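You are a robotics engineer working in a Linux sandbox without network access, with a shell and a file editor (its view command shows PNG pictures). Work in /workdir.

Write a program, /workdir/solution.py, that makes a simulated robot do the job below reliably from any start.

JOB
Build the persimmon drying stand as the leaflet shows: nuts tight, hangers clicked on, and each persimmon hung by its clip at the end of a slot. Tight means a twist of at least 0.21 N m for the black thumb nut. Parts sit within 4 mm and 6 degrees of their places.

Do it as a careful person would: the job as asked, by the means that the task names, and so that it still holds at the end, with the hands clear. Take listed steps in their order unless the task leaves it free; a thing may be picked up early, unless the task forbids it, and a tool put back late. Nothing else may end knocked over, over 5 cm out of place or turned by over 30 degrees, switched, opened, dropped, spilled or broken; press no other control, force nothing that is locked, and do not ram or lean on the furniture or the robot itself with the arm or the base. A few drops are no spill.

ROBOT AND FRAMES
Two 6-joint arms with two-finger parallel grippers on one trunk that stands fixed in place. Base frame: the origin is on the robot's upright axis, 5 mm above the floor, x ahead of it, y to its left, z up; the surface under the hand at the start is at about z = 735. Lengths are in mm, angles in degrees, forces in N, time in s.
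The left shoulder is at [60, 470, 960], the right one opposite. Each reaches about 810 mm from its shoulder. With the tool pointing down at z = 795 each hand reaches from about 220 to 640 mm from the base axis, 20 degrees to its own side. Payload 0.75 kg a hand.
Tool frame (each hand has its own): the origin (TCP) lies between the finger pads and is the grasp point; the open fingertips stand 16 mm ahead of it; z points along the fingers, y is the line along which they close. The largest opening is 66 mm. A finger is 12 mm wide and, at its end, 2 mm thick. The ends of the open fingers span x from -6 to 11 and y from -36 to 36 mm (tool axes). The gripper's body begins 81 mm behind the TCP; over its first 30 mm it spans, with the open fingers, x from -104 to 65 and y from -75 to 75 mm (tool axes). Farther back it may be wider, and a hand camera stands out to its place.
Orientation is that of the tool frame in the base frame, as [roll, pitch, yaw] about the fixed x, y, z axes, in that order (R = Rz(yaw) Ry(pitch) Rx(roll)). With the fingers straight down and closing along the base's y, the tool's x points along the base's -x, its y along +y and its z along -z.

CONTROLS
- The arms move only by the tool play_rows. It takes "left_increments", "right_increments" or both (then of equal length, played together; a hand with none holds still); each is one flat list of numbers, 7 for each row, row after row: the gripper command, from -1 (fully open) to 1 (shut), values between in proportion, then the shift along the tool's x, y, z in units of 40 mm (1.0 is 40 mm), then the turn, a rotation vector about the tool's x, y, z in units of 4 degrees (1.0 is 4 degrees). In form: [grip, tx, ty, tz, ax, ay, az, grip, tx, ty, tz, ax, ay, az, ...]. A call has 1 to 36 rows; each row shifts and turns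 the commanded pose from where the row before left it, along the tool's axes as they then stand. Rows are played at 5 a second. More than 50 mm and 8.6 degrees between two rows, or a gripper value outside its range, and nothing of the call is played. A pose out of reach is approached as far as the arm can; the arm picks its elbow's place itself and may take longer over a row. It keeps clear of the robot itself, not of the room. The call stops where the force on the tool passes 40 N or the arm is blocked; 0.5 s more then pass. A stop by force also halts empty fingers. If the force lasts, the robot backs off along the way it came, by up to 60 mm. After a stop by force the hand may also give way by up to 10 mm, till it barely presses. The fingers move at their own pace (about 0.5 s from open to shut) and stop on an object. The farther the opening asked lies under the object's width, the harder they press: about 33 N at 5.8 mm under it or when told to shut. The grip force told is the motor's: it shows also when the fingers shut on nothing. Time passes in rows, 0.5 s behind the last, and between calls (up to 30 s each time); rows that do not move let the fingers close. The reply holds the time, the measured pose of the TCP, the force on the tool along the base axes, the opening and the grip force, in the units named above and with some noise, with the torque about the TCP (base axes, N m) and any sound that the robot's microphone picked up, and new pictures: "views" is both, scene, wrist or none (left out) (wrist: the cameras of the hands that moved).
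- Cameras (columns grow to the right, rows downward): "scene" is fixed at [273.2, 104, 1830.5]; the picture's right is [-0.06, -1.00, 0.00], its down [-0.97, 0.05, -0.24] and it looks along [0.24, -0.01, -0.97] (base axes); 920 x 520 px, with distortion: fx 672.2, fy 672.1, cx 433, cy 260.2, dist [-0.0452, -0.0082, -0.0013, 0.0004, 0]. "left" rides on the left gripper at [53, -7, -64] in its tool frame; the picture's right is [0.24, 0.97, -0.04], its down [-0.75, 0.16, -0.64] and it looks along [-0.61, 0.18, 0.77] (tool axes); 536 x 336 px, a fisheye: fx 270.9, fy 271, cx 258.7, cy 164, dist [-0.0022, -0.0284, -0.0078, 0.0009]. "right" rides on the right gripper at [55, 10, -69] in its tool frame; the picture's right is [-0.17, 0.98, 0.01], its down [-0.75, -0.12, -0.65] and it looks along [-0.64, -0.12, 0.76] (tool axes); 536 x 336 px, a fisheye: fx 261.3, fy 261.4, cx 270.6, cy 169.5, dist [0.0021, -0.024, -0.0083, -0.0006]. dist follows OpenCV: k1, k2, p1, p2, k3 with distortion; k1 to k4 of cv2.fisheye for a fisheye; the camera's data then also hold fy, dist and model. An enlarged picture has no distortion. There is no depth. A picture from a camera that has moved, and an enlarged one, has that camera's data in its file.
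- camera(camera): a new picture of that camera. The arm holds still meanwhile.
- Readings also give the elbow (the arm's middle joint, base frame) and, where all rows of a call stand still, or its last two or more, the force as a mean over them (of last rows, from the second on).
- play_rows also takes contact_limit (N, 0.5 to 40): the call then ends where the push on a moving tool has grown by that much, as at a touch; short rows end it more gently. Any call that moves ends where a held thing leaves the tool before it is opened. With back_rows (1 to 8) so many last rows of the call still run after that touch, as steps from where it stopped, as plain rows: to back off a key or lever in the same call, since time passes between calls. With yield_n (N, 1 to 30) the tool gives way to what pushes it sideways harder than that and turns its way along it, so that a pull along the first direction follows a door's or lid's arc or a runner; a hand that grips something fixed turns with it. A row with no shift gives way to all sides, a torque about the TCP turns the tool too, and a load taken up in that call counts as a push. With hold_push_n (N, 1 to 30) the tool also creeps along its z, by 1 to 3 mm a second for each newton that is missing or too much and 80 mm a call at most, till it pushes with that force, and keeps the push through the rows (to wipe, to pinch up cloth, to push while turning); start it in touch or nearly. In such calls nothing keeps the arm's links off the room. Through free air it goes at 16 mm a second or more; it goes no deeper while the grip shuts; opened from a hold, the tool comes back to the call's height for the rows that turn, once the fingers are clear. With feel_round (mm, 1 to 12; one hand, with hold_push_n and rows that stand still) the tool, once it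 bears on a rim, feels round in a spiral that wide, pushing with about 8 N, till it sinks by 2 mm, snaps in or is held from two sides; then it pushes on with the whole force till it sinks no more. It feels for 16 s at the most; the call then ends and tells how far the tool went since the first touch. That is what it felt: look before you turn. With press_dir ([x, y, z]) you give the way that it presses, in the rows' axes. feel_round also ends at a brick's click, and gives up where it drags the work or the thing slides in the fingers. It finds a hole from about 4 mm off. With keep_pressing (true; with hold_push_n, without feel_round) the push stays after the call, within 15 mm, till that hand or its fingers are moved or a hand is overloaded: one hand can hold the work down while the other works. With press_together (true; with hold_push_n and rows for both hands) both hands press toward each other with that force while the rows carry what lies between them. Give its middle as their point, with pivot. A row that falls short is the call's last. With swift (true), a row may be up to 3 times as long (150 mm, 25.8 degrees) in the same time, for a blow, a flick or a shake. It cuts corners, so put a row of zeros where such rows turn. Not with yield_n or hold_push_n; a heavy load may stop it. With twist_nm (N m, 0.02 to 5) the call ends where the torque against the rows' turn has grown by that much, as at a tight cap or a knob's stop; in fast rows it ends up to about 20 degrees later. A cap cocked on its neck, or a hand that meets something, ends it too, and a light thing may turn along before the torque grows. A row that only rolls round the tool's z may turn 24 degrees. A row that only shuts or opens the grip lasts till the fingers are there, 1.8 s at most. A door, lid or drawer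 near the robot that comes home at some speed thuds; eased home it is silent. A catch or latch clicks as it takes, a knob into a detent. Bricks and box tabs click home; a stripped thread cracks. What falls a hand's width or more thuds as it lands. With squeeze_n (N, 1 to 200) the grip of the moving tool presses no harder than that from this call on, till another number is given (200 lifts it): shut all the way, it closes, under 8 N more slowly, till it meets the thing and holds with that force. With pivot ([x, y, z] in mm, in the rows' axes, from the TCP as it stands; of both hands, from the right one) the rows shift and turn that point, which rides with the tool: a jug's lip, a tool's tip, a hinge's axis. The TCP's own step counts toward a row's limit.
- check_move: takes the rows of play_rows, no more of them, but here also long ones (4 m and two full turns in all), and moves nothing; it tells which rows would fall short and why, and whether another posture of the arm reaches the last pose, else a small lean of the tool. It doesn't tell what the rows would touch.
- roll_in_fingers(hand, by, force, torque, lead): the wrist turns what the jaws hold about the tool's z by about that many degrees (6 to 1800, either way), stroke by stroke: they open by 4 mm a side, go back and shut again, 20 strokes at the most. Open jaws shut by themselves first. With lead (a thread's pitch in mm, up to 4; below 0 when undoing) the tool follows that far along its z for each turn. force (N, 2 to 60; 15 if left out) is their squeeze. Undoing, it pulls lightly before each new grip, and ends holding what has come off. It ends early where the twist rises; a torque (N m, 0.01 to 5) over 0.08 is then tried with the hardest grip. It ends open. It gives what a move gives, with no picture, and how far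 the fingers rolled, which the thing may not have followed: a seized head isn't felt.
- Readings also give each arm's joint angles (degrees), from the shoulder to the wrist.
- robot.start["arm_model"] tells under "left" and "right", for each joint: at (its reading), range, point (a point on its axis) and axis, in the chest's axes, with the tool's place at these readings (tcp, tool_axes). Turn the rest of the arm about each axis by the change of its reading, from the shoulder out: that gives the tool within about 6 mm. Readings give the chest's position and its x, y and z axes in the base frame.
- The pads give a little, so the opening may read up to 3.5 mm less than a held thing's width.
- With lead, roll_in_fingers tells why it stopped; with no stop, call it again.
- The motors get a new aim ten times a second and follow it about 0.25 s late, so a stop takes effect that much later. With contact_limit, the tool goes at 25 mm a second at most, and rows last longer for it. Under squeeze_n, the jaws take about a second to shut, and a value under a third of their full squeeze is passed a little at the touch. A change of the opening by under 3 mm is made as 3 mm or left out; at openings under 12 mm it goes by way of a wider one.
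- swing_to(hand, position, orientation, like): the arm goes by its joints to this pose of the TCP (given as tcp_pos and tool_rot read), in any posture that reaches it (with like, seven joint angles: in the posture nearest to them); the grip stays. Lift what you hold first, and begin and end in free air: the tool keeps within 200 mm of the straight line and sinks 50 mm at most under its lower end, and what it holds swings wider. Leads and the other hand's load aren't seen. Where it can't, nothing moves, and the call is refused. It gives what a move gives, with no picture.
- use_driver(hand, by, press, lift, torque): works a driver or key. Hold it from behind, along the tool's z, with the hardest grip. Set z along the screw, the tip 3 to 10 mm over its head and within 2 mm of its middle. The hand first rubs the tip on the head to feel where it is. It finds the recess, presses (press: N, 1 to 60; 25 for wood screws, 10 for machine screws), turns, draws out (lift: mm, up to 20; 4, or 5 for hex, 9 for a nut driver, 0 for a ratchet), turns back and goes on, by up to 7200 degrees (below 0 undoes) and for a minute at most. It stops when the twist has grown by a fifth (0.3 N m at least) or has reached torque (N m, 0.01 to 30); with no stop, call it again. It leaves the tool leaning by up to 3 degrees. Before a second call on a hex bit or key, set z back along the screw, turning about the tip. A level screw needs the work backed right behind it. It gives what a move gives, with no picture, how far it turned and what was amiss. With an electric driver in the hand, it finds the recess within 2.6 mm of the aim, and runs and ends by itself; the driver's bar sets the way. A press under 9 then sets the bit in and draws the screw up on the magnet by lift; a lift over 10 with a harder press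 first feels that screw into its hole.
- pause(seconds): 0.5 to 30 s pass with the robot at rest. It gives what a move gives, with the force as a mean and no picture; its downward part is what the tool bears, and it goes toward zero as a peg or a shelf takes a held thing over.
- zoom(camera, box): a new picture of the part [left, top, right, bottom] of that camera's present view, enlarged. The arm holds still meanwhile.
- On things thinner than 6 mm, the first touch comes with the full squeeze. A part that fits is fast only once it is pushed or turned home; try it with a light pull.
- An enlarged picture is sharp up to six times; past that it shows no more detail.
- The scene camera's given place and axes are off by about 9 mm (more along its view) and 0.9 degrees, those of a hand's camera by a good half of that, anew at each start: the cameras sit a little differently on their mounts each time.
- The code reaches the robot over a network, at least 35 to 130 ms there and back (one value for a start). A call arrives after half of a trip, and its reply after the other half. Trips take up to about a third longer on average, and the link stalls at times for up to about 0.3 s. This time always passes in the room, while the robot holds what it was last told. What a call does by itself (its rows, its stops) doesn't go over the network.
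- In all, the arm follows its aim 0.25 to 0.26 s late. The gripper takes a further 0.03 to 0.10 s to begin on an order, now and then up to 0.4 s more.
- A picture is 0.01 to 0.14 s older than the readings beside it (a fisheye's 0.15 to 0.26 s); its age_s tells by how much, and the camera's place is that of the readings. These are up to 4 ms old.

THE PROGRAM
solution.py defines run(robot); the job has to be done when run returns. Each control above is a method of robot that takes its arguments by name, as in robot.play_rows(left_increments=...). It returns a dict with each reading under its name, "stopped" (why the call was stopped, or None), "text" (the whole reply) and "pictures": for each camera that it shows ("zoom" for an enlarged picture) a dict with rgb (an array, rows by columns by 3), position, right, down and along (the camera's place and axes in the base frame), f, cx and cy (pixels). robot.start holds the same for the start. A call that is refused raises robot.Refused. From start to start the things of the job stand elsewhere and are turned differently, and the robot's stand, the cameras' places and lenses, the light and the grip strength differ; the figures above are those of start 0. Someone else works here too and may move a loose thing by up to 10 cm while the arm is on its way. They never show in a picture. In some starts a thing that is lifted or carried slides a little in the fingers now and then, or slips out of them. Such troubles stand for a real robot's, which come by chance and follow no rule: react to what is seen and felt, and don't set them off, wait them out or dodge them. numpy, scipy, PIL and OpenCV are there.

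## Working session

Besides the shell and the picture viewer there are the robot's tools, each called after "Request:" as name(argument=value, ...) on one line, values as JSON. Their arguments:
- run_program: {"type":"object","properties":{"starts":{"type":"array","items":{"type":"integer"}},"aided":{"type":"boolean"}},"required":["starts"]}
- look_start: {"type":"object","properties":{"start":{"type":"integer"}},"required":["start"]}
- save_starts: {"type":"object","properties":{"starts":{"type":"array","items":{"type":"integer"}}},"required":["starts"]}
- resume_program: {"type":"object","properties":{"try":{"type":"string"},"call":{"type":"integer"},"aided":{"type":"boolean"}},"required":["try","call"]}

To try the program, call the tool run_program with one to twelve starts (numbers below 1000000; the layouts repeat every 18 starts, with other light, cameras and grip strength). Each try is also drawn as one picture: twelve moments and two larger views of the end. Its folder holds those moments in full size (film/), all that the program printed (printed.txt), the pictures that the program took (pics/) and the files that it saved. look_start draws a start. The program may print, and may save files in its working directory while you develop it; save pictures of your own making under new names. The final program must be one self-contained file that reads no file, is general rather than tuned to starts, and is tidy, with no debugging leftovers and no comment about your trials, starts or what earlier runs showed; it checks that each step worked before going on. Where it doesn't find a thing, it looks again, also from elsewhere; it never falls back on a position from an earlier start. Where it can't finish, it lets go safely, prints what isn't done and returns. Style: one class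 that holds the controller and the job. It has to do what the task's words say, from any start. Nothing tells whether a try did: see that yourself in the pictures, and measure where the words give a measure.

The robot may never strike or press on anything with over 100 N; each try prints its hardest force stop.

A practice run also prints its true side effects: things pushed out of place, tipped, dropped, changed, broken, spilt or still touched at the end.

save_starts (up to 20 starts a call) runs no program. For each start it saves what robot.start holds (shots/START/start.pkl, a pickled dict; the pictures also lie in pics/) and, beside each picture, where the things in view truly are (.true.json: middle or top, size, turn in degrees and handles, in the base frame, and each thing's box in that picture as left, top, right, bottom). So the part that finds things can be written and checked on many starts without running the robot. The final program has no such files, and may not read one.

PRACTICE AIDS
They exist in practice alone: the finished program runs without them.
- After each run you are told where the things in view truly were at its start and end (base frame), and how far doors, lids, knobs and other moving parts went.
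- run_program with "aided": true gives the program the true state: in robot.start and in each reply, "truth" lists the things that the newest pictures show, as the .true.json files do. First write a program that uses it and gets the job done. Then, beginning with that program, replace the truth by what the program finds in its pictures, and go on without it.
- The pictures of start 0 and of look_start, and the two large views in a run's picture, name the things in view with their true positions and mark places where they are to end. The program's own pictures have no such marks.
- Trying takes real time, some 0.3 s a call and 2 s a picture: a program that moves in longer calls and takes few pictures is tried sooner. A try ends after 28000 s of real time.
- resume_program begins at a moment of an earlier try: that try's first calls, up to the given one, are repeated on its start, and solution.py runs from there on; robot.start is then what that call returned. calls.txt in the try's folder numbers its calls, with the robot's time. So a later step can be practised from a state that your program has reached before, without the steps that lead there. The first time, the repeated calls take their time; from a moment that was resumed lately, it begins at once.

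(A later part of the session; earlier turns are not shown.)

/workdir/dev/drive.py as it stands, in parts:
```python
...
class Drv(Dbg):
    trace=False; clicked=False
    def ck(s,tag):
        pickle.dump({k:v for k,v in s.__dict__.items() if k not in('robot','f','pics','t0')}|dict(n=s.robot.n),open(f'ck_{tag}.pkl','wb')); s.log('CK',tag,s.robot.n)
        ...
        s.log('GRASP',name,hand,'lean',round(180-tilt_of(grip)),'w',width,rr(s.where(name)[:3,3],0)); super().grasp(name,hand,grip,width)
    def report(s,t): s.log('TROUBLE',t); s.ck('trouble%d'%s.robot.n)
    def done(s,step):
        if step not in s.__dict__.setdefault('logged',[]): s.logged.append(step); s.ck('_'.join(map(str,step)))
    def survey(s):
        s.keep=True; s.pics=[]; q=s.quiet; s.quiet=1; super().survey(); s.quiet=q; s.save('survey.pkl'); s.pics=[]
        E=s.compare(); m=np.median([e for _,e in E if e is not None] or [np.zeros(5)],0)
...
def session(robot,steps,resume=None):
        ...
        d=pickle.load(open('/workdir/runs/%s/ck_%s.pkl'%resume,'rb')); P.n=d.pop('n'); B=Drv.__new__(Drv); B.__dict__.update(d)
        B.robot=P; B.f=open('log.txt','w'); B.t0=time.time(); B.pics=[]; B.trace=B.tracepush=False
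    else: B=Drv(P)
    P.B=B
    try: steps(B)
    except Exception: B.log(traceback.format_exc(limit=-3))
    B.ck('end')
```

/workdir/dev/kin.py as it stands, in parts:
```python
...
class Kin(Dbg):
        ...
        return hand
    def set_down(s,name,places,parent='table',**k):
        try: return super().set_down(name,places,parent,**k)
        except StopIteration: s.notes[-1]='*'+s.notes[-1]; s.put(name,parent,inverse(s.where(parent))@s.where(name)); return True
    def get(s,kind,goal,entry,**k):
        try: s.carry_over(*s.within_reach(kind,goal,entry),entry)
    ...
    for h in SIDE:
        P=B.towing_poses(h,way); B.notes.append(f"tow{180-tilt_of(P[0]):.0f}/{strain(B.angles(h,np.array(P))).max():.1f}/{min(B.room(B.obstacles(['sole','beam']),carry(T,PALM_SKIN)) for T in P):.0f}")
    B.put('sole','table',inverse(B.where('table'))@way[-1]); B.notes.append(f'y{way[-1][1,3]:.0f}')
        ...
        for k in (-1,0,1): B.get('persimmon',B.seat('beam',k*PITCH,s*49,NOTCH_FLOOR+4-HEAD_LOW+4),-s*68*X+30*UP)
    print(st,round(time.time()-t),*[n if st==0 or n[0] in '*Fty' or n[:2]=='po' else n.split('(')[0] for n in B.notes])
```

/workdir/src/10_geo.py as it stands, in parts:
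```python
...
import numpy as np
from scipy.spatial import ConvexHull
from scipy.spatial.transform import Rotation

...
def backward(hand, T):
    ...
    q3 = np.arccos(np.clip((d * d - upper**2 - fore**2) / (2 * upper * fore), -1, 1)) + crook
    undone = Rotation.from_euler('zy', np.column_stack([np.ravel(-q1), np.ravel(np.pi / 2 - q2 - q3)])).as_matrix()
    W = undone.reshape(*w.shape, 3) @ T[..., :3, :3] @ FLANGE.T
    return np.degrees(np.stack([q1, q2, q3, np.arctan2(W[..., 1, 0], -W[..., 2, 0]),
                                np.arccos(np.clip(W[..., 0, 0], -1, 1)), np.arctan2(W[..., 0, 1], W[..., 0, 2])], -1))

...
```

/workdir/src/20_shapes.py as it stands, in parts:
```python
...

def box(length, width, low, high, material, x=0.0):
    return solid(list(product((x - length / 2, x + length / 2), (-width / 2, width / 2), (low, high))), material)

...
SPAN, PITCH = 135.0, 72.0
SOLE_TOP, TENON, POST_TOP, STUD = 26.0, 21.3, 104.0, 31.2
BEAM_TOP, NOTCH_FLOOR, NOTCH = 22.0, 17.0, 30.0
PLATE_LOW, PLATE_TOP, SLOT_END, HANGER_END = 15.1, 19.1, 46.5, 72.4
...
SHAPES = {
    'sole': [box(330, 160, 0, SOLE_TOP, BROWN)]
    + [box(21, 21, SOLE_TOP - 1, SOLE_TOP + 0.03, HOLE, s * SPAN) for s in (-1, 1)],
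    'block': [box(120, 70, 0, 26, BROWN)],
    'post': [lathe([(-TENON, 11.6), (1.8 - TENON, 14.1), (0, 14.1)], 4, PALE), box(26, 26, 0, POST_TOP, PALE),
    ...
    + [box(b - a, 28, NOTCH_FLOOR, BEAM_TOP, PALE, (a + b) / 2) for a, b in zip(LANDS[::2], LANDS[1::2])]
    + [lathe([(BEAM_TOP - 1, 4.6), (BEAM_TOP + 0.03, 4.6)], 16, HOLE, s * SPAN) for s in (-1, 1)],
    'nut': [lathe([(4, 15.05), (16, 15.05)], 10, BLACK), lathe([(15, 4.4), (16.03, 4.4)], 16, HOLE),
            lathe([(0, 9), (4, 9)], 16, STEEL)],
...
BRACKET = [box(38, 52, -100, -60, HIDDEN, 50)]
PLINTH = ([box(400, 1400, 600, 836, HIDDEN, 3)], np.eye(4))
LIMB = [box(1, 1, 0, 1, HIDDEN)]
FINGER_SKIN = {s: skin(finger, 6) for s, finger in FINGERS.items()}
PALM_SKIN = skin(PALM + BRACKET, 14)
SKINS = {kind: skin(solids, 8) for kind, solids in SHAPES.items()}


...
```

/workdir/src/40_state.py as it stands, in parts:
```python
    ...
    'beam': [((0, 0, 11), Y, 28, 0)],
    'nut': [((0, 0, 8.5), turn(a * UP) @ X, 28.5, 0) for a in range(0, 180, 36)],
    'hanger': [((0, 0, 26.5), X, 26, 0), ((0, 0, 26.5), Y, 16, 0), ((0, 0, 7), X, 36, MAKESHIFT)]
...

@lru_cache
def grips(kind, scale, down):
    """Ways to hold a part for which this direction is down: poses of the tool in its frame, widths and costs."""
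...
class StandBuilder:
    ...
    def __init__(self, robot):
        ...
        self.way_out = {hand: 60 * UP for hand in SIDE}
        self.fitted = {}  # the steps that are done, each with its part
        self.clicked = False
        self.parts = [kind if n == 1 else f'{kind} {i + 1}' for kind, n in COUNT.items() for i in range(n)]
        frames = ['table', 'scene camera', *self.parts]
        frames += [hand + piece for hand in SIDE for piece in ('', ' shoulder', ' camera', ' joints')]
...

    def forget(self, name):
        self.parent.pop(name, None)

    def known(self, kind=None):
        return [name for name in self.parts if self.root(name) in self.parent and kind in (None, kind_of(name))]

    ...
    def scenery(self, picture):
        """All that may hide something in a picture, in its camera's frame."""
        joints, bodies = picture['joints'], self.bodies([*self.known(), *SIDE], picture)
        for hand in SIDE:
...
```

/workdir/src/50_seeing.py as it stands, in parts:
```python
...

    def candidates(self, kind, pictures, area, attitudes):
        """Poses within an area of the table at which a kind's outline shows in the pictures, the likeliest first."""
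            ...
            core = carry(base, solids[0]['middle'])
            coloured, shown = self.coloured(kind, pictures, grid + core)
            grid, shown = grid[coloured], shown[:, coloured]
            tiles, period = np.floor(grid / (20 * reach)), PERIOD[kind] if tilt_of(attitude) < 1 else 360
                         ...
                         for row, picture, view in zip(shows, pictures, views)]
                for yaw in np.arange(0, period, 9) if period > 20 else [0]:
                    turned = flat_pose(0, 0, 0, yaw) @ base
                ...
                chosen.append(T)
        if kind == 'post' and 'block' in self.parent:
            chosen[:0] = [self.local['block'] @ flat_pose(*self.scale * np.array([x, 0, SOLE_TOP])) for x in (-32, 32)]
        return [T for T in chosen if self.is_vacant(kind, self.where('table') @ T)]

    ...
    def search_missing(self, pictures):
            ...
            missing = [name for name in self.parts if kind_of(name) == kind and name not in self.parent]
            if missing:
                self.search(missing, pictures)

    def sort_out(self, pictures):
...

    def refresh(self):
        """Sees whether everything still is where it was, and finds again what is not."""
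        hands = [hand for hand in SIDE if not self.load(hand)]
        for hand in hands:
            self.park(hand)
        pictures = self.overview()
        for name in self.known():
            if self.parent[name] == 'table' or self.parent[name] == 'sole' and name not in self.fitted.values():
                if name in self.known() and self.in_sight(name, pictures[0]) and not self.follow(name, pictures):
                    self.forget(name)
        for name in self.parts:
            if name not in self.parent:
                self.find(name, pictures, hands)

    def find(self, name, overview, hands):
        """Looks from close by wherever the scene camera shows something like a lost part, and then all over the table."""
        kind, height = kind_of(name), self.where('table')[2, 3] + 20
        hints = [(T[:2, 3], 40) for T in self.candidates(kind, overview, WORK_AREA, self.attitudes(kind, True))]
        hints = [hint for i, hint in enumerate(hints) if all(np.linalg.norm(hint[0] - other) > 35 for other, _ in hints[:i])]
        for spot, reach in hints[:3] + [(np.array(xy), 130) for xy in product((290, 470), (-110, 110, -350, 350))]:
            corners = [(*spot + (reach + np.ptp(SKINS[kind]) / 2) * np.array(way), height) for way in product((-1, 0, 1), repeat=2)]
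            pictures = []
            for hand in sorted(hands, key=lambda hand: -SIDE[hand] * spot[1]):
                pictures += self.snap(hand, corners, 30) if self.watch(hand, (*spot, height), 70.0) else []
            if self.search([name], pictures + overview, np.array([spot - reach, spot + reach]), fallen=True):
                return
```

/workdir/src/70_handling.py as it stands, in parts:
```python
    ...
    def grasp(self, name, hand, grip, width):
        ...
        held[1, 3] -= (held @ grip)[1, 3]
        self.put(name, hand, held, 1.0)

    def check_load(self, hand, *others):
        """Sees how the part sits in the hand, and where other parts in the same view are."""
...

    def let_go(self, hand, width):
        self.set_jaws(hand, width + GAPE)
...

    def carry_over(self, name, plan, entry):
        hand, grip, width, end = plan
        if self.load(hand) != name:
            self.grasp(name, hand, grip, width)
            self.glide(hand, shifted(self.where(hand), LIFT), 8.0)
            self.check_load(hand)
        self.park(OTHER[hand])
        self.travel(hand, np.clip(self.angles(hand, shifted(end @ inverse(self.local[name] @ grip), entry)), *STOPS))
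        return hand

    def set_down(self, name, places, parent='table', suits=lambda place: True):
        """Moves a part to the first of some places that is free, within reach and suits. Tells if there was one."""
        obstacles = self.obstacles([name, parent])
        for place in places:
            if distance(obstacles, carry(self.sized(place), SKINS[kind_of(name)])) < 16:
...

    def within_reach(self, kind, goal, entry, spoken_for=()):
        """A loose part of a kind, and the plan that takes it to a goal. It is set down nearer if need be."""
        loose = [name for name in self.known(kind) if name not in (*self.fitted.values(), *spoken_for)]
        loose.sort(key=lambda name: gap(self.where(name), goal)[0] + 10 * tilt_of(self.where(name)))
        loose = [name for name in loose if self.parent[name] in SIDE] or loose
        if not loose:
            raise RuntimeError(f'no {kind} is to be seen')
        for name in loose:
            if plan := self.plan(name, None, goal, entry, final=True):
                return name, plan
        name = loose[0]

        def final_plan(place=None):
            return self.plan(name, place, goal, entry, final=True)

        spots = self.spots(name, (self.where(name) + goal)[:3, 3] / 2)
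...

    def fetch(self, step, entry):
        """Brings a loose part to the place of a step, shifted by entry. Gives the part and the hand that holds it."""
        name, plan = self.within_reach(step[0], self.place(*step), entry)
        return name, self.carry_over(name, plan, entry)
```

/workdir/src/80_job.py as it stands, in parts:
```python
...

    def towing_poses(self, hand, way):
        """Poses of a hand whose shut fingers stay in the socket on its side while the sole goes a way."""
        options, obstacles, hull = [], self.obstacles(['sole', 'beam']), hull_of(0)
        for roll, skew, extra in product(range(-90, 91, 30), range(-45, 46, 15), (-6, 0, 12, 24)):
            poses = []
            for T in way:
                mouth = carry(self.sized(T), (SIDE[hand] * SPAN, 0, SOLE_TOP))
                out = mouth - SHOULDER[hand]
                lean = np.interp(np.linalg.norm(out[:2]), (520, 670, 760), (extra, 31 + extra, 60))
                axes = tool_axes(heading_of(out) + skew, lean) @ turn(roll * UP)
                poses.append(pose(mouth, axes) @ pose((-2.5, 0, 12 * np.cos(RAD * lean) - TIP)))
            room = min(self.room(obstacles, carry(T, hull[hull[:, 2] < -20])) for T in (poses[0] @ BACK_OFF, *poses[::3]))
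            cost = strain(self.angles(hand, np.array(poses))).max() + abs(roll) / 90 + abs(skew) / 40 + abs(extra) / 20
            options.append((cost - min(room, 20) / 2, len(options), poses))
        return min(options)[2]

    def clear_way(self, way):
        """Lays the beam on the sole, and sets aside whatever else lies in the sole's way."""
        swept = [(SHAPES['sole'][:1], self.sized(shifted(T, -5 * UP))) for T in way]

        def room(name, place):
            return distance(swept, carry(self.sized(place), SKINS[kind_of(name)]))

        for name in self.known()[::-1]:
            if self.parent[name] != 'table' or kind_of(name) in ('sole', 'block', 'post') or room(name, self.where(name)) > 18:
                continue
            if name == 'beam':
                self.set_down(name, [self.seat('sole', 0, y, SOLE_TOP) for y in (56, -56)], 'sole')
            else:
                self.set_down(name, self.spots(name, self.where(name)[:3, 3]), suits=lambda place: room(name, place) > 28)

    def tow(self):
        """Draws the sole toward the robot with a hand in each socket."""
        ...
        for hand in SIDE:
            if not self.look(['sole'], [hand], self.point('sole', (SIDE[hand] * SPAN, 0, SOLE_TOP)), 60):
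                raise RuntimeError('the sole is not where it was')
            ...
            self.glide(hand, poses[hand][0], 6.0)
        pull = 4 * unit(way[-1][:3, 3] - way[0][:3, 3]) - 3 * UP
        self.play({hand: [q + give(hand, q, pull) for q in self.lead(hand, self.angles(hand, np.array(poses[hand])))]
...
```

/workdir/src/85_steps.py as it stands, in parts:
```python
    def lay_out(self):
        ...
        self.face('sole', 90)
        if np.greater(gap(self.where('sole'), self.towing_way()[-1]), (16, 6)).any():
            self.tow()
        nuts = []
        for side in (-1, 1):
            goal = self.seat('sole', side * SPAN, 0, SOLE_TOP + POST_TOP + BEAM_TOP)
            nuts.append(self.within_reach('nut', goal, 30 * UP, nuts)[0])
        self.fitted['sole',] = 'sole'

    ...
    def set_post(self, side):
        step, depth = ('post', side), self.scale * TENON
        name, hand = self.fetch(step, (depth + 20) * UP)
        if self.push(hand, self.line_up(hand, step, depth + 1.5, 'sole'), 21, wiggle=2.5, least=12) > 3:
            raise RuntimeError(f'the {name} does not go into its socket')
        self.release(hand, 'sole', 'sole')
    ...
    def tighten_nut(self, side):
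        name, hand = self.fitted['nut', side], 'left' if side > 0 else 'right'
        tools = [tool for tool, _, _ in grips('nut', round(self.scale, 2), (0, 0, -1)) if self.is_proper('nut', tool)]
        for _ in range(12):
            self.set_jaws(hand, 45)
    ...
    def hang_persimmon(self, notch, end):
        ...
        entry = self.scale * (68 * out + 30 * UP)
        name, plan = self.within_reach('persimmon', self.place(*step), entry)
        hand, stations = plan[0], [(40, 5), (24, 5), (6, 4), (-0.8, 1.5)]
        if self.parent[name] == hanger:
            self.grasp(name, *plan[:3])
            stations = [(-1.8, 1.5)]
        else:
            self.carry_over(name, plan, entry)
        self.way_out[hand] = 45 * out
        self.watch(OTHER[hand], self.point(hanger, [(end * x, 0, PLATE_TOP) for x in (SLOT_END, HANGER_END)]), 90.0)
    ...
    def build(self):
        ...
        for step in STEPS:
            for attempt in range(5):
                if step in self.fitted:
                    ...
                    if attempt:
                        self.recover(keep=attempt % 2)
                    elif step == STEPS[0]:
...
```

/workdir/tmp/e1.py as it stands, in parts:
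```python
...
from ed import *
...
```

View /workdir/tmp/a.jpg

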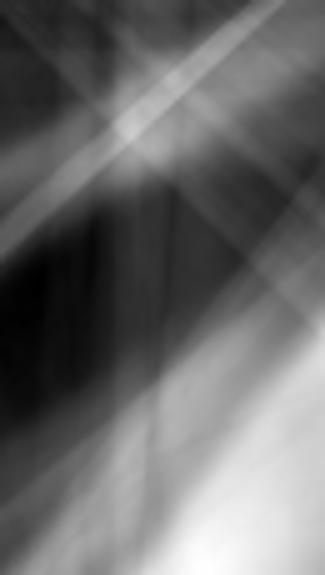

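```bash
cd /workdir; cat > tmp/e2.py <<'EOF'
import sys; sys.path.insert(0,'/workdir/tools')
from ed import *
rep('from scipy.spatial import ConvexHull\n','from scipy.spatial import ConvexHull, KDTree\n')
rep('''    undone = Rotation.from_euler('zy', np.column_stack([np.ravel(-q1), np.ravel(np.pi / 2 - q2 - q3)])).as_matrix()
    W = undone.reshape(*w.shape, 3) @ T[..., :3, :3] @ FLANGE.T
''','''    along = np.stack([np.cos(q1) * np.sin(q2 + q3), np.sin(q1) * np.sin(q2 + q3), np.cos(q2 + q3)], -1)
    across = np.stack([-np.sin(q1), np.cos(q1), 0 * q1], -1)
    W = np.stack([along, across, np.cross(along, across)], -2) @ T[..., :3, :3] @ FLANGE.T
''')
rep("PLINTH = ([box(400, 1400, 600, 836, HIDDEN, 3)], np.eye(4))","PLINTH = ([box(376, 1400, 600, 841, HIDDEN)], np.eye(4))")
rep("PALM_SKIN = skin(PALM + BRACKET, 14)\n","PALM_SKIN = skin(PALM + BRACKET, 14)\nPALM_CORNERS = np.concatenate([s['corners'] for s in PALM + BRACKET])\n")
rep("SOLE_TOP, TENON, POST_TOP, STUD = 26.0, 21.3, 104.0, 31.2\n","SOLE_TOP, THROAT, TENON, POST_TOP, STUD = 26.0, 24.9, 21.3, 104.0, 31.2\n")
rep('''def box(length, width, low, high, material, x=0.0):
    return solid(list(product((x - length / 2, x + length / 2), (-width / 2, width / 2), (low, high))), material)''',
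'''def box(length, width, low, high, material, x=0.0, y=0.0):
    return solid(list(product((x - length / 2, x + length / 2), (y - width / 2, y + width / 2), (low, high))), material)''')
rep('''    'sole': [box(330, 160, 0, SOLE_TOP, BROWN)]
    + [box(21, 21, SOLE_TOP - 1, SOLE_TOP + 0.03, HOLE, s * SPAN) for s in (-1, 1)],
''','''    'sole': [box(330, 160, 0, THROAT, BROWN), box(247.2, 22.8, THROAT, SOLE_TOP, BROWN)]
    + [box(330, 68.6, THROAT, SOLE_TOP, BROWN, 0, s * 45.7) for s in (-1, 1)]
    + [box(18.6, 22.8, THROAT, SOLE_TOP, BROWN, s * 155.7) for s in (-1, 1)]
    + [box(20.7, 20.7, THROAT - 1, THROAT + 0.001, HOLE, s * SPAN) for s in (-1, 1)],
''')
rep("(BEAM_TOP + 0.03, 4.6)","(BEAM_TOP + 0.001, 4.6)")
rep("(16.03, 4.4)","(16.001, 4.4)")
rep("""    'nut': [((0, 0, 8.5), turn(a * UP) @ X, 28.5, 0) for a in range(0, 180, 36)],""",
    """    'nut': [((0, 0, z), turn(a * UP) @ X, 28.5, cost) for z, cost in ((8.5, 0), (11.5, 1)) for a in range(0, 180, 36)],""")
rep("""        joints, bodies = picture['joints'], self.bodies([*self.known(), *SIDE], picture)""",
    """        joints, bodies = picture['joints'], [*self.bodies([*self.known(), *SIDE], picture), PLINTH]""")
rep('''        self.fitted = {}  # the steps that are done, each with its part
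''','''        self.fitted = {}  # the steps that are done, each with its part
        self.last_seen = {}
        self.fumbles = 0  # how often things have gone wrong since the last grasp
''')
fn('''
    def forget(self, name):
        self.last_seen[name] = self.where(name)
        del self.parent[name]
''')
rep('''@lru_cache
def grips''','''def twins(kind):
    """The turns after which a part looks the same."""
    return np.array([flat_pose(0, 0, 0, yaw) for yaw in range(0, 360, PERIOD[kind])])


@lru_cache
def grips''')

# ---- seeing
rep('''        if kind == 'post' and 'block' in self.parent:
            chosen[:0] = [self.local['block'] @ flat_pose(*self.scale * np.array([x, 0, SOLE_TOP])) for x in (-32, 32)]
''','')
rep('''            coloured, shown = self.coloured(kind, pictures, grid + core)
''','''            if attitude is not attitudes[0] and carry(attitude, self.scale * SKINS[kind])[:, 2].min() > 10:
                on_sole = np.abs(carry(inverse(self.where('sole')), grid + core)) < self.scale * SKINS['sole'].max(0)
                grid = grid[on_sole[:, :2].all(1)]
            if not len(grid):
                continue
            coloured, shown = self.coloured(kind, pictures, grid + core)
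''')
rep("for yaw in np.arange(0, period, 9) if period > 20 else [0]:","for yaw in range(0, period, 9 if extent.max() > 100 else 18):")
fn('''
    def resting(self, kind, roll, height=0.0):
        """The pose of a part that lies at a height over the origin, rolled about its x axis."""
        R = turn(roll * X)
        middle, low = R @ SHAPES[kind][0]['middle'], (SKINS[kind] @ R[2]).min()
        return pose(self.scale * np.array([*-middle[:2], height - low]), R)
''',name='attitudes')
fn('''
    def search(self, names, pictures, area=WORK_AREA, guesses=(), fallen=False):
        """Looks in the pictures for parts of one kind, laid out or fallen on the table or the sole. Tells if all were found."""
        kind, names = kind_of(names[0]), list(names)
        attitudes = [flat_pose(0, 0, self.scale * SOLE_TOP * (kind == 'post'))]
        spreads = [(ON_TABLE * max(4.0, 0.03 * np.ptp(SKINS[kind][:, 0])), 0)]
        if fallen and kind in ROLLS:
            heights = (0, SOLE_TOP)[:1 + len(self.known('sole'))]
            attitudes += [self.resting(kind, *how) for how in product((0, *ROLLS[kind]), heights)][1:]
            spreads.append((np.array([5, 5, 6, 9, 9, 6]), 0.05))
        guesses, rated = [inverse(self.where('table')) @ T for T in guesses if self.is_vacant(kind, T)], []
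        for T in guesses + self.candidates(kind, pictures, area, attitudes)[:3 + 2 * len(names) + len(attitudes)]:
            for spread, handicap in spreads:
                memory = self.remember()
                self.put(names[0], 'table', T, spread)
                rated.append((self.fit(names[:1], pictures) - handicap, self.local[names[0]], spread))
                self.recall(memory)
        for quality, T, spread in sorted(rated, key=lambda item: -item[0]):
            place = self.where('table') @ T
            borne = self.room(self.obstacles(), carry(self.sized(place), SKINS[kind])) < 7
            if names and quality > 0.5 + 0.05 * fallen and borne and self.is_vacant(kind, place):
                self.put(names[0], 'table', T, spread)
                if self.fit(names[:1], pictures):
                    names.pop(0)
                else:
                    del self.parent[names[0]]
        return not names
''')
rep('''            if missing:
                self.search(missing, pictures)
''','''            seats = [self.seat(block, x, 0, SOLE_TOP) for block in self.known('block') for x in (-32, 32) if kind == 'post']
            if missing:
                self.search(missing, pictures, guesses=seats)
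''')
fn('''
    def refresh(self):
        """Sees whether all loose things still are where they were, and finds again those that are not."""
        hands = [hand for hand in SIDE if not self.load(hand)]
        for hand in hands:
            self.park(hand)
        pictures = self.overview()
        for name in self.parts:
            loose = name in self.known() and self.parent[name] not in SIDE and (name == 'sole' or name not in self.fitted.values())
            if loose and self.in_sight(name, pictures[0]) and not self.follow(name, pictures):
                self.forget(name)
            if name not in self.parent:
                self.find(name, pictures, hands)
''')
fn('''
    def find(self, name, overview, hands):
        """Looks for a lost part from close by, first under where it was last, and then all over the table."""
        last = self.last_seen.get(name, flat_pose(*HOME, TABLE_HEIGHT))
        guesses = [shifted(last, -fall * UP) for fall in range(0, 60, 12) if last[2, 3] - fall > TABLE_HEIGHT + 10]
        sweep = sorted(product((290, 480, 650), range(-440, 441, 220)), key=lambda xy: np.linalg.norm(xy - last[:2, 3]))
        for spot in np.array([last[:2, 3], *sweep]):
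            area, pictures = np.clip([spot - 125, spot + 125], *WORK_AREA), []
            points = np.array(list(product(*np.linspace(*area, 5).T, [TABLE_HEIGHT + 30])))
            for hand in sorted(hands, key=lambda hand: -SIDE[hand] * spot[1]):
                if self.watch(hand, points, 60.0, slant=30.0):
                    pictures += self.snap(hand, np.vstack([points, carry(last, SKINS[kind_of(name)])]), 40)
            pictures += [picture for picture in overview if in_view(picture, carry(self.view(picture), points)).mean() > 0.3]
            if self.search([name], pictures, area, guesses, fallen=True):
                self.face(name, yaw_of(last))
                return
            guesses = []
''')

# ---- handling
fn('''
    def watch(self, hand, points, berth=45.0, slant=75.0):
        """Takes a hand to where its camera sees some points between its open fingers, at about that slant, if it can."""
        points = np.atleast_2d(points)
        target, eye = points.mean(0), self.local[hand + ' camera'][:3, 3]
        obstacles, hull, options = self.obstacles((), hand), hull_of(66), []
        for skew, lean, reach in product(range(-150, 151, 15), (-30, -15, 0, 15, 25, 35), (200, 240, 280, 330, 400)):
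            R = tool_axes(heading_of(target - SHOULDER[hand]) + skew, lean)
            T = pose(target - R @ (eye - reach * unit(eye)), R)
            cost = strain(self.angles(hand, T)) + abs(lean + 40 - slant) / 25 + (skew / 150)**4
            options.append((cost + abs(reach - 1.3 * np.ptp(points, axis=0).max()) / 200, len(options), T))
        best, chosen = np.inf, None
        for cost, _, T in sorted(options):
            if cost < best and self.room(obstacles, carry(T, hull), berth) >= berth:
                camera = carry(T, eye)
                hits = cast([(solids, shifted(S, -camera)) for solids, S in obstacles], unit(points - camera))[0]
                cost += 10 * np.mean(hits < np.linalg.norm(points - camera, axis=1) - 20)
                if cost < best:
                    best, chosen = cost, T
        if chosen is not None:
            self.set_jaws(hand, 66)
            self.travel(hand, self.angles(hand, chosen))
        return chosen is not None

    def effort(self, hand, tools, shift):
        """How awkward it is for a hand to take poses, to back out of them and to shift them; endless under the table."""
        lowest = (tools[..., 2, :3] @ PALM_CORNERS.T).min(-1) + tools[..., 2, 3]
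        total = sum(strain(self.angles(hand, T)) for T in (tools, tools @ BACK_OFF, shifted(tools, shift)))
        return np.where(lowest > self.where('table')[2, 3] + 2, total, np.inf)

    def ways(self, kind, place):
        return grips(kind, round(self.scale, 2), tuple(-place[2, :3].round(1)))
''')
fn('''
    def plan(self, name, goals, entry, handicaps=None):
        """The best hand, grip, width and last tool pose that take a part to a goal by way of a shift from it, or None.

        Goals with handicaps are stopovers to choose from; a goal without is final and needs a proper grip.
        """
        kind, place, options = kind_of(name), self.where(name), []
        holder = self.parent[name] if self.parent[name] in SIDE else None
        ways = [(inverse(self.local[name]), self.opening(holder), 0)] if holder else self.ways(kind, place)
        if handicaps is None:
            ways, handicaps = [way for way in ways if self.is_proper(kind, way[0])], np.zeros(1)
        if not ways:
            return None
        tools, widths, costs = (np.array(column) for column in zip(*ways))
        starts, goals = place @ tools, np.reshape(goals, (-1, 1, 4, 4)) @ twins(kind)
        for hand in [holder] if holder else SIDE:
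            first = costs if holder else costs + 0.3 * self.effort(hand, starts, LIFT)
            choices = np.flatnonzero(np.isfinite(handicaps)), np.arange(goals.shape[1]), np.flatnonzero(np.isfinite(first))
            sizes = [len(choice) for choice in choices]
            if min(sizes):
                sample = self.random.choice(np.prod(sizes), min(np.prod(sizes), 40000), replace=False)
                i, twin, j = (choice[index] for choice, index in zip(choices, np.unravel_index(sample, sizes)))
                ends = goals[i, twin] @ tools[j]
                roll = self.angles(hand, ends)[:, 5] - self.angles(hand, starts)[j, 5]
                total = first[j] + 0.7 * self.effort(hand, ends, entry) + handicaps[i]
                total += (roll / (150 if kind == 'persimmon' else 300))**4
                options += [(total[k], hand, j[k], ends[k]) for k in np.flatnonzero(np.isfinite(total))]
        obstacles, best, chosen, tries = self.obstacles([name]), np.inf, None, 0

        def crowding(T, j):
            room = self.room(obstacles, carry(T, hull_of(min(widths[j] + GAPE, 66))))
            return np.inf if room < 0.5 else 3 / (room + 1)

        at_start = {0: 0} if holder else {}
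        for total, hand, j, end in sorted(options, key=lambda option: option[0]):
            if total > best - 0.8 or tries > 1500:
                break
            if j not in at_start:
                at_start[j] = crowding(starts[j], j)
            total += at_start[j]
            if total < best:
                total, tries = total + crowding(end, j), tries + 1
            if total < best:
                best, chosen = total, (hand, tools[j], widths[j], end)
        return chosen
''')
rep('''        self.put(name, hand, held, 1.0)
''','''        self.put(name, hand, held, 1.0)
        self.fumbles = 0
''')
rep('''    def let_go(self, hand, width):''','''    def find_load(self, hand):
        """Looks for a part that may have swung far round in the fingers. Tells if it was found."""
        name, pad, rated = self.load(hand), carry(self.where(hand), PAD), []
        around = pad + 70 * np.vstack([np.eye(3), -np.eye(3)])
        self.watch(OTHER[hand], pad - 15 * UP, 90.0)
        pictures = [picture for camera in (*SIDE, 'scene') for picture in self.snap(camera, around)]
        memory = self.remember()
        for angle in range(-100, 101, 20):
            self.put(name, hand, pose(PAD, turn(angle * Y)) @ pose(-PAD) @ self.local[name], 1.0)
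            self.doubt(name, SLIP)
            rated.append((self.fit([name], pictures), -abs(angle), angle, self.remember()))
            self.recall(memory)
        self.recall(max(rated)[-1])
        return max(rated)[0] > 0

    def let_go(self, hand, width):''')
fn('''
    def carry_over(self, name, plan, entry):
        """Picks a part up and takes it to the way into its goal, unless it shifts in the fingers. Tells if it got there."""
        hand, grip, width, end = plan
        if self.load(hand) != name:
            self.grasp(name, hand, grip, width)
            self.glide(hand, shifted(self.where(hand), LIFT), 8.0)
            self.check_load(hand)
            if np.greater(gap(self.local[name] @ grip @ pose(PAD), pose(PAD)), (6, 8)).any():
                return False
        self.park(OTHER[hand])
        self.travel(hand, np.clip(self.angles(hand, shifted(end @ inverse(self.local[name] @ grip), entry)), *STOPS))
        return True
''')
fn('''
    def set_down(self, name, places, handicaps, parent='table'):
        """Moves a part to the best of some places."""
        while plan := self.plan(name, places, LIFT, handicaps):
            if self.carry_over(name, plan, LIFT):
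                hand, grip, _, end = plan
                self.look([name], [hand])
                T = shifted(self.tool_for(hand, end @ inverse(grip)), 0.5 * UP)
                self.glide(hand, shifted(T, 6 * UP))
                self.settle(hand, T, tolerance=1.3)
                self.release(hand, parent)
                return
        raise RuntimeError(f'the {name} cannot be moved')
''')
fn('''
    def spots(self, name, roll=0, reserved=()):
        """Free places on the table for a part that is rolled by that much, and handicaps for crowded and far ones."""
        kind, attitude = kind_of(name), self.resting(kind_of(name), roll)
        grid = product(range(260, 630, 24), range(-504, 505, 24), range(0, 360 if roll else PERIOD[kind], 36))
        places = self.where('table') @ np.array([flat_pose(x, y, 0, yaw) for x, y, yaw in grid]) @ attitude
        taken = np.vstack([self.point(other, SKINS[kind_of(other)]) for other in self.known() if other != name] + list(reserved))
        rim = self.scale * some_of(SKINS[kind], 80) @ places[:, :2, :3].transpose(0, 2, 1) + places[:, None, :2, 3]
        room = KDTree(taken[:, :2]).query(rim, distance_upper_bound=80)[0].min(1)
        way = np.linalg.norm(places[:, :2, 3] - self.where(name)[:2, 3], axis=1)
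        return places[room > 16], (60 / (room + 1) + way / 200)[room > 16]

    def bring_nearer(self, name, goal, entry):
        """Sets a part down where a hand can take it on to a goal, or else where it lies better than it does."""
        kind, found = kind_of(name), []
        for roll in (90,) if kind == 'post' else (0, 90) if tilt_of(self.where(name)) > 45 else (0,):
            places, handicaps = self.spots(name, roll)
            onward = 20 + roll / 15 + np.linalg.norm(places[:, :2, 3] - goal[:2, 3], axis=1) / 60
            tools = [tool for tool, _, _ in self.ways(kind, places[0]) if self.is_proper(kind, tool)]
            for hand in SIDE if tools else ():
                last = self.effort(hand, goal @ twins(kind)[:, None] @ tools, entry).min(0)
                for j in some_of(np.flatnonzero(np.isfinite(last)), 50):
                    onward = np.minimum(onward, 0.7 * last[j] + 1.5 * self.effort(hand, places @ tools[j], LIFT))
            found.append((places, handicaps + onward))
        self.set_down(name, *map(np.concatenate, zip(*found)))
''')
fn('''
    def within_reach(self, kind, goal, entry, spoken_for=()):
        """A loose part of a kind, and the plan that takes it to a goal. One that is held or has fallen comes first."""
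        for _ in range(4):
            loose = [name for name in self.known(kind) if name not in (*self.fitted.values(), *spoken_for)]
            loose.sort(key=lambda name: (self.parent[name] not in SIDE, gap(self.where(name), goal)[0]))
            loose = [name for name in loose if self.parent[name] in SIDE or tilt_of(self.where(name)) > 15][:1] or loose
            if not loose:
                raise RuntimeError(f'no {kind} is to be seen')
            for name in loose:
                if plan := self.plan(name, goal, entry):
                    return name, plan
            self.bring_nearer(loose[0], goal, entry)
        raise RuntimeError(f'no {kind} can be brought to its place')
''')
fn('''
    def fetch(self, step, entry):
        """Brings a loose part to the place of a step, shifted by entry. Gives the part and the hand that holds it."""
        while True:
            name, plan = self.within_reach(step[0], self.place(*step), entry)
            if self.carry_over(name, plan, entry):
                return name, plan[0]
''')

# ---- tow
fn('''
    def towing_poses(self, hand, way):
        """Poses of a hand whose shut fingers stay in the socket on its side while the sole goes a way."""
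        options, obstacles, hull = [], self.obstacles(['sole']), hull_of(0)
        for roll, skew, extra in product(range(-90, 91, 30), range(-45, 46, 15), (-6, 0, 8, 16)):
            poses = []
            for T in way:
                mouth = carry(self.sized(T), (SIDE[hand] * SPAN, 0, SOLE_TOP))
                out = mouth - SHOULDER[hand]
                lean = np.interp(np.linalg.norm(out[:2]), (520, 670, 760), (extra, 31 + extra, 60))
                axes = tool_axes(heading_of(out) + skew, lean) @ turn(roll * UP)
                poses.append(pose(mouth, axes) @ pose((-2.5, 0, 12 * np.cos(RAD * lean) - TIP)))
            room = min(self.room(obstacles, carry(T, hull)) for T in (poses[0], poses[0] @ BACK_OFF))
            room = min(room, *(self.room(self.obstacles(['sole', 'beam']), carry(T, hull)) for T in poses[3::3]))
            cost = strain(self.angles(hand, np.array(poses))).max() + abs(roll) / 90 + abs(skew) / 40 + extra / 8
            options.append((cost - min(room, 12) / 2, len(options), poses))
        return min(options)[2]
''')
fn('''
    def clear_way(self, way):
        """Sets aside what lies in the sole's way. The beam rides on the sole, clear of the hand that has to reach farther."""
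        left, right = (np.linalg.norm(self.point('sole', (side * SPAN, 0, 0)) - SHOULDER[hand]) for hand, side in SIDE.items())
        berth = np.array([np.clip((right - left) / 1.5, -32, 32), 67, SOLE_TOP])
        swept = [carry(self.sized(T), np.vstack([SKINS['sole'], SKINS['beam'] + berth])) for T in way]
        course = KDTree(np.vstack(swept[2:])[:, :2])
        for name in self.known()[::-1]:
            room = course.query(self.point(name, some_of(SKINS[kind_of(name)], 200))[:, :2], distance_upper_bound=14)[0].min()
            if self.parent[name] != 'table' or kind_of(name) in ('sole', 'block', 'post') or room > 14:
                continue
            if name == 'beam':
                self.set_down(name, self.seat('sole', *berth), np.zeros(1), 'sole')
            else:
                self.set_down(name, *self.spots(name, 0, swept))
''')
rep("""            if not self.look(['sole'], [hand], self.point('sole', (SIDE[hand] * SPAN, 0, SOLE_TOP)), 60):""",
    """            if not self.look(['sole'], [hand]):""")
rep("pull = 4 * unit(way[-1][:3, 3] - way[0][:3, 3]) - 3 * UP","pull = 4 * unit(way[-1][:3, 3] - way[0][:3, 3]) - 4 * UP")
rep('''            self.tow()
        nuts = []
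''','''            self.tow()
        posts = [(SHAPES['post'], self.sized(self.place('post', side))) for side in (-1, 1)]
        if distance(posts, self.point('beam', SKINS['beam'])) < 7:
            self.set_down('beam', self.seat('sole', 0, 60, SOLE_TOP), np.zeros(1), 'sole')
        nuts = []
''')
rep("(16, 6)).any():","(30, 6)).any():")
rep('''        name, hand = self.fetch(step, (depth + 20) * UP)
        if self.push(hand, self.line_up(hand, step, depth + 1.5, 'sole')''','''        name, hand = self.fetch(step, (depth + 20) * UP)
        self.watch(OTHER[hand], carry(self.place(*step), 8 * UP), 60.0, slant=60.0)
        if self.push(hand, self.line_up(hand, step, depth + 1.5, 'sole')''')
rep('''        tools = [tool for tool, _, _ in grips('nut', round(self.scale, 2), (0, 0, -1)) if self.is_proper('nut', tool)]
''','''        tools = [tool for tool, _, cost in self.ways('nut', np.eye(4)) if not cost]
''')
rep('''        name, plan = self.within_reach('persimmon', self.place(*step), entry)
        hand, stations = plan[0], [(40, 5), (24, 5), (6, 4), (-0.8, 1.5)]
        if self.parent[name] == hanger:
            self.grasp(name, *plan[:3])
            stations = [(-1.8, 1.5)]
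        else:
            self.carry_over(name, plan, entry)
''','''        name, (hand, grip, width, _) = self.within_reach('persimmon', self.place(*step), entry)
        if self.load(hand) != name and gap(self.where(name), self.place(*step))[0] < 25:
            self.grasp(name, hand, grip, width)
            stations = [(-1.8, 1.5)]
        else:
            name, hand = self.fetch(step, entry)
            stations = [(40, 5), (24, 5), (6, 4), (-0.8, 1.5)]
''')
fn('''
    def recover(self):
        """Gets the hands clear and the parts known again. A part that a hand cannot get right is set down."""
        self.fumbles += 1
        for hand in SIDE:
            self.withdraw(hand)
        for hand in SIDE:
            if (name := self.load(hand)) and (not self.find_load(hand) or self.fumbles > 3):
                self.set_down(name, *self.spots(name, 90 * (kind_of(name) == 'post')))
        self.refresh()
''')
rep("for attempt in range(5):","for attempt in range(8):")
rep("self.recover(keep=attempt % 2)","self.recover()")
EOF
python3 tmp/e2.py; python3 - <<'EOF'
s=open('/workdir/dev/drive.py').read()
s=s.replace("    trace=False; clicked=False\n","""    trace=False; clicked=False; limit=2700; stop_after=None; fumbles=0; max_troubles=8
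    def guard(s):
        if time.time()-s.t0>s.limit: raise TimeoutError('watchdog')
    def plan(s,name,*a,**k):
        s.guard(); t=time.time(); r=super().plan(name,*a,**k)
        if time.time()-t>8 or not r: s.log('plan',name,bool(r),time.time()-t)
        return r
    def fit(s,*a,**k): s.guard(); return super().fit(*a,**k)
    def find_load(s,hand):
        n=s.load(hand); b=s.local[n]; q=s.quiet; s.quiet=1; r=super().find_load(hand); s.quiet=q; s.log('LOAD',n,r,rr(turn_of(s.local[n]@inverse(b))),'tilt',tilt_of(s.where(n)),*[rr(e) for _,e in s.compare([n])]); return r
""")
s=s.replace("    def report(s,t): s.log('TROUBLE',t); s.ck('trouble%d'%s.robot.n)","""    def report(s,t):
        s.log('TROUBLE',t); s.ck('trouble%d'%s.robot.n); s.max_troubles-=1
        if s.max_troubles<=0: raise TimeoutError('too many troubles')""")
s=s.replace("s.ck('_'.join(map(str,step)))\n","s.ck('_'.join(map(str,step)))\n        if step==s.stop_after: raise TimeoutError('stop')\n")
s=s.replace("    try: steps(B)\n","    try: steps(B)\n    except TimeoutError as e: B.log('ENDED',e)\n")
s=s.replace("B.pics=[]; B.trace=B.tracepush=False","B.pics=[]; B.trace=B.tracepush=False; B.stop_after=None; B.limit=2700; B.max_troubles=8; B.__dict__.setdefault('last_seen',{})")
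open('/workdir/dev/drive.py','w').write(s)
s=open('/workdir/dev/kin.py').read()
a=s.index("    def set_down("); b=s.index("    def get(")
s=s[:a]+"""    def set_down(s,name,places,h,parent='table'):
        try: return super().set_down(name,places,h,parent)
        except StopIteration: s.notes[-1]='*'+s.notes[-1].split('(')[0]+str(s.where(name)[:2,3].round().astype(int)); s.put(name,parent,inverse(s.where(parent))@s.where(name)); return True
"""+s[b:]
s=s.replace("{min(B.room(B.obstacles(['sole','beam']),carry(T,PALM_SKIN)) for T in P):.0f}","{B.room(B.obstacles(['sole']),carry(P[0],hull_of(0))):.0f}").replace("n if st==0 or n[0] in '*Fty' or n[:2]=='po' else n.split('(')[0] for n in B.notes","n.split('(')[0] for n in B.notes if n[0] in '*Ft' or n[:2] in('po','be')")
open('/workdir/dev/kin.py','w').write(s)
EOF
cd dev; (python3 kin.py 0 1 2 3 4 5 6 7 8 > /tmp/k1 2>&1 & python3 kin.py 9 10 11 12 13 14 15 16 17 > /tmp/k2 2>&1; wait); cat /tmp/k1 /tmp/k2 | cut -c1-300
```

```text
0 14 *nuR10[ 476 -432] *haR25[ 332 -288] *peL15[332 504] *peL10[428 312] *beL10[464  82] tow2/0.2/15 tow16/0.5/14 *nuR35[500  72] poR10 poR35 beR15
1 14 *nuR30[ 260 -288] *nuR10[ 476 -480] *beL20[529  74] tow13/0.5/12 tow21/0.8/10 *nuR30[476  48] poR10 poR35 beR15
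2 13 *nuR20[ 356 -288] *beL15[536 135] tow13/0.4/14 tow25/1.1/13 *nuR30[476  48] poR20 poR35 beR15
3 13 *peL0[524 432] *peL15[356 288] *beR15[525 -74] tow40/1.4/11 tow4/0.3/12 *nuR35[476  48] poR5 poR35 beL15
4 13 *peL5[452 384] *peL20[308 408] *beR25[515 -73] tow17/0.6/12 tow13/0.4/12 *nuR30[476  72] poR20 poR40 beL15 *haR35[ 620 -408]
5 14 *nuR30[ 284 -312] *nuR10[ 404 -264] *peL15[380 384] *beR20[492 -30] tow17/0.5/14 tow6/0.3/13 *nuR30[548 -48] *nuL40[548 480] poR5 poR35 beL15
6 13 *nuR10[ 428 -408] *beL10[479 101] tow0/0.3/12 tow19/0.7/12 *nuR40[476  48] poR0 poR35 beR15
7 13 *nuR30[ 260 -264] *peL25[572 480] *peL10[428 480] *peL20[284 288] *beR25[501 -31] tow16/0.6/13 tow9/0.5/15 *nuR30[476  48] poR0 poR45 beL10
8 14 *nuR15[ 332 -312] *peL20[284 336] *beL25[539  74] tow9/0.3/14 tow38/1.3/8 *nuR35[476  72] poR5 poR35 beR15 *nuR15[ 428 -240]
9 13 *peL20[356 360] *peL20[380 504] *beL20[522  75] tow10/0.4/15 tow23/1.6/10 *nuR30[476  48] poR10 poR45 beL10
10 13 *nuR15[ 284 -264] *peL20[284 312] *beL20[494  23] tow7/0.3/13 tow17/0.6/12 *nuR30[476  48] poR20 poR40 beR15
11 13 *nuR30[ 260 -312] *peL30[572 408] *peL15[428 408] *peL20[308 288] *beR15[509 -86] tow26/1.0/15 tow4/0.3/13 *nuR30[476  48] poR5 poR35 beL15
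12 13 *beL30[545  71] tow15/0.5/12 tow33/1.1/2 *nuR30[476  48] poR10 poR40 beL10
13 13 *peL15[356 456] *beL20[503  58] tow3/0.3/12 tow25/1.1/8 *nuR30[476  48] poR5 poR45 beL10 *nuR15[ 428 -216]
14 13 *nuR15[ 332 -240] *nuR0[ 524 -408] *peL5[500 504] *peL25[284 504] *beL0[455 183] tow6/0.2/15 tow46/1.2/2 *nuR30[476  48] poR20 poR45 beL10
15 14 *nuR10[ 380 -264] *nuR35[ 260 -264] *peL10[428 504] *peL20[260 264] *beL15[532 137] tow9/0.4/12 tow31/1.1/12 *nuR35[476  96] poR10 poR30 beR15
16 13 *nuR25[ 308 -288] *peL15[332 288] *beR25[495 -12] tow15/0.5/13 tow8/0.3/14 *nuR30[476  72] poR5 poR35 beL15
17 14 *nuR20[ 356 -288] *nuR25[ 356 -408] *peL10[356 504] *peL25[260 336] *beL15[522 120] tow4/0.3/13 tow36/1.3/1 *nuR35[476  48] poR15 poR35 beR15
```

```bash
cd /workdir/dev; cat > t34.py <<'EOF'
from t32 import *
B=loadck('034_start2','end'); B.last_seen={}; B.quiet=1
for f in ('242','271'):
    mem,names,P,a=pickle.load(open(f'/workdir/runs/034_start2/se_{f}.pkl','rb')); B.recall(mem); t=time.time()
    r=B.search(names,P,a[0],fallen=True); print(f,r,round(time.time()-t),B.compare(names))
t=time.time(); step=('persimmon',1,-1); entry=-68*X+30*UP
print(B.plan(names[0],B.place(*step),entry),time.time()-t)
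def co(name,plan,entry): print(plan[0],B.angles(plan[0],B.where(name)@plan[1]),tilt_of(B.where(name)@plan[1]),plan[3]@inverse(plan[1]),B.room(B.obstacles([name]),carry(B.where(name)@plan[1],hull_of(31)))); raise SystemExit(time.time()-t)
B.carry_over=co
for run,f in (('034_start4','058'),('034_start1','052')):
    C=loadck(run,'end'); mem,n,P=pickle.load(open(f'/workdir/runs/{run}/lk_{f}.pkl','rb')); C.recall(mem); C.fit(n,P,least=.1)
B.bring_nearer(names[0],B.place(*step),entry)
EOF
python3 t34.py 2>&1 | tail -20 & python3 sv.py ../runs/032_start4 ../runs/033_start14; wait
```

```text
242 False 2 [('persimmon 6', None)]
271 True 23 [('persimmon 6', array([-3.15,  4.8 , -1.74,  0.  , -0.01]))]
None 0.3562614917755127
sole@58l:0.95 sole@52l:0.89 left [-60.42  31.66 105.68 -19.28  33.81 152.64] 164.9990256910221 [[ -0.27   0.15   0.95 236.98]
 [  0.82  -0.48   0.31 304.52]
 [  0.5    0.87  -0.   759.22]
 [  0.     0.     0.     1.  ]] 1.6149072102215314
2.253803253173828
/032_start4 16 0.951 [-1.2 -0.6 -1.1] 47s
033_start14 16 1.034 [ 1.5  0.1 -2.2] 49s
```

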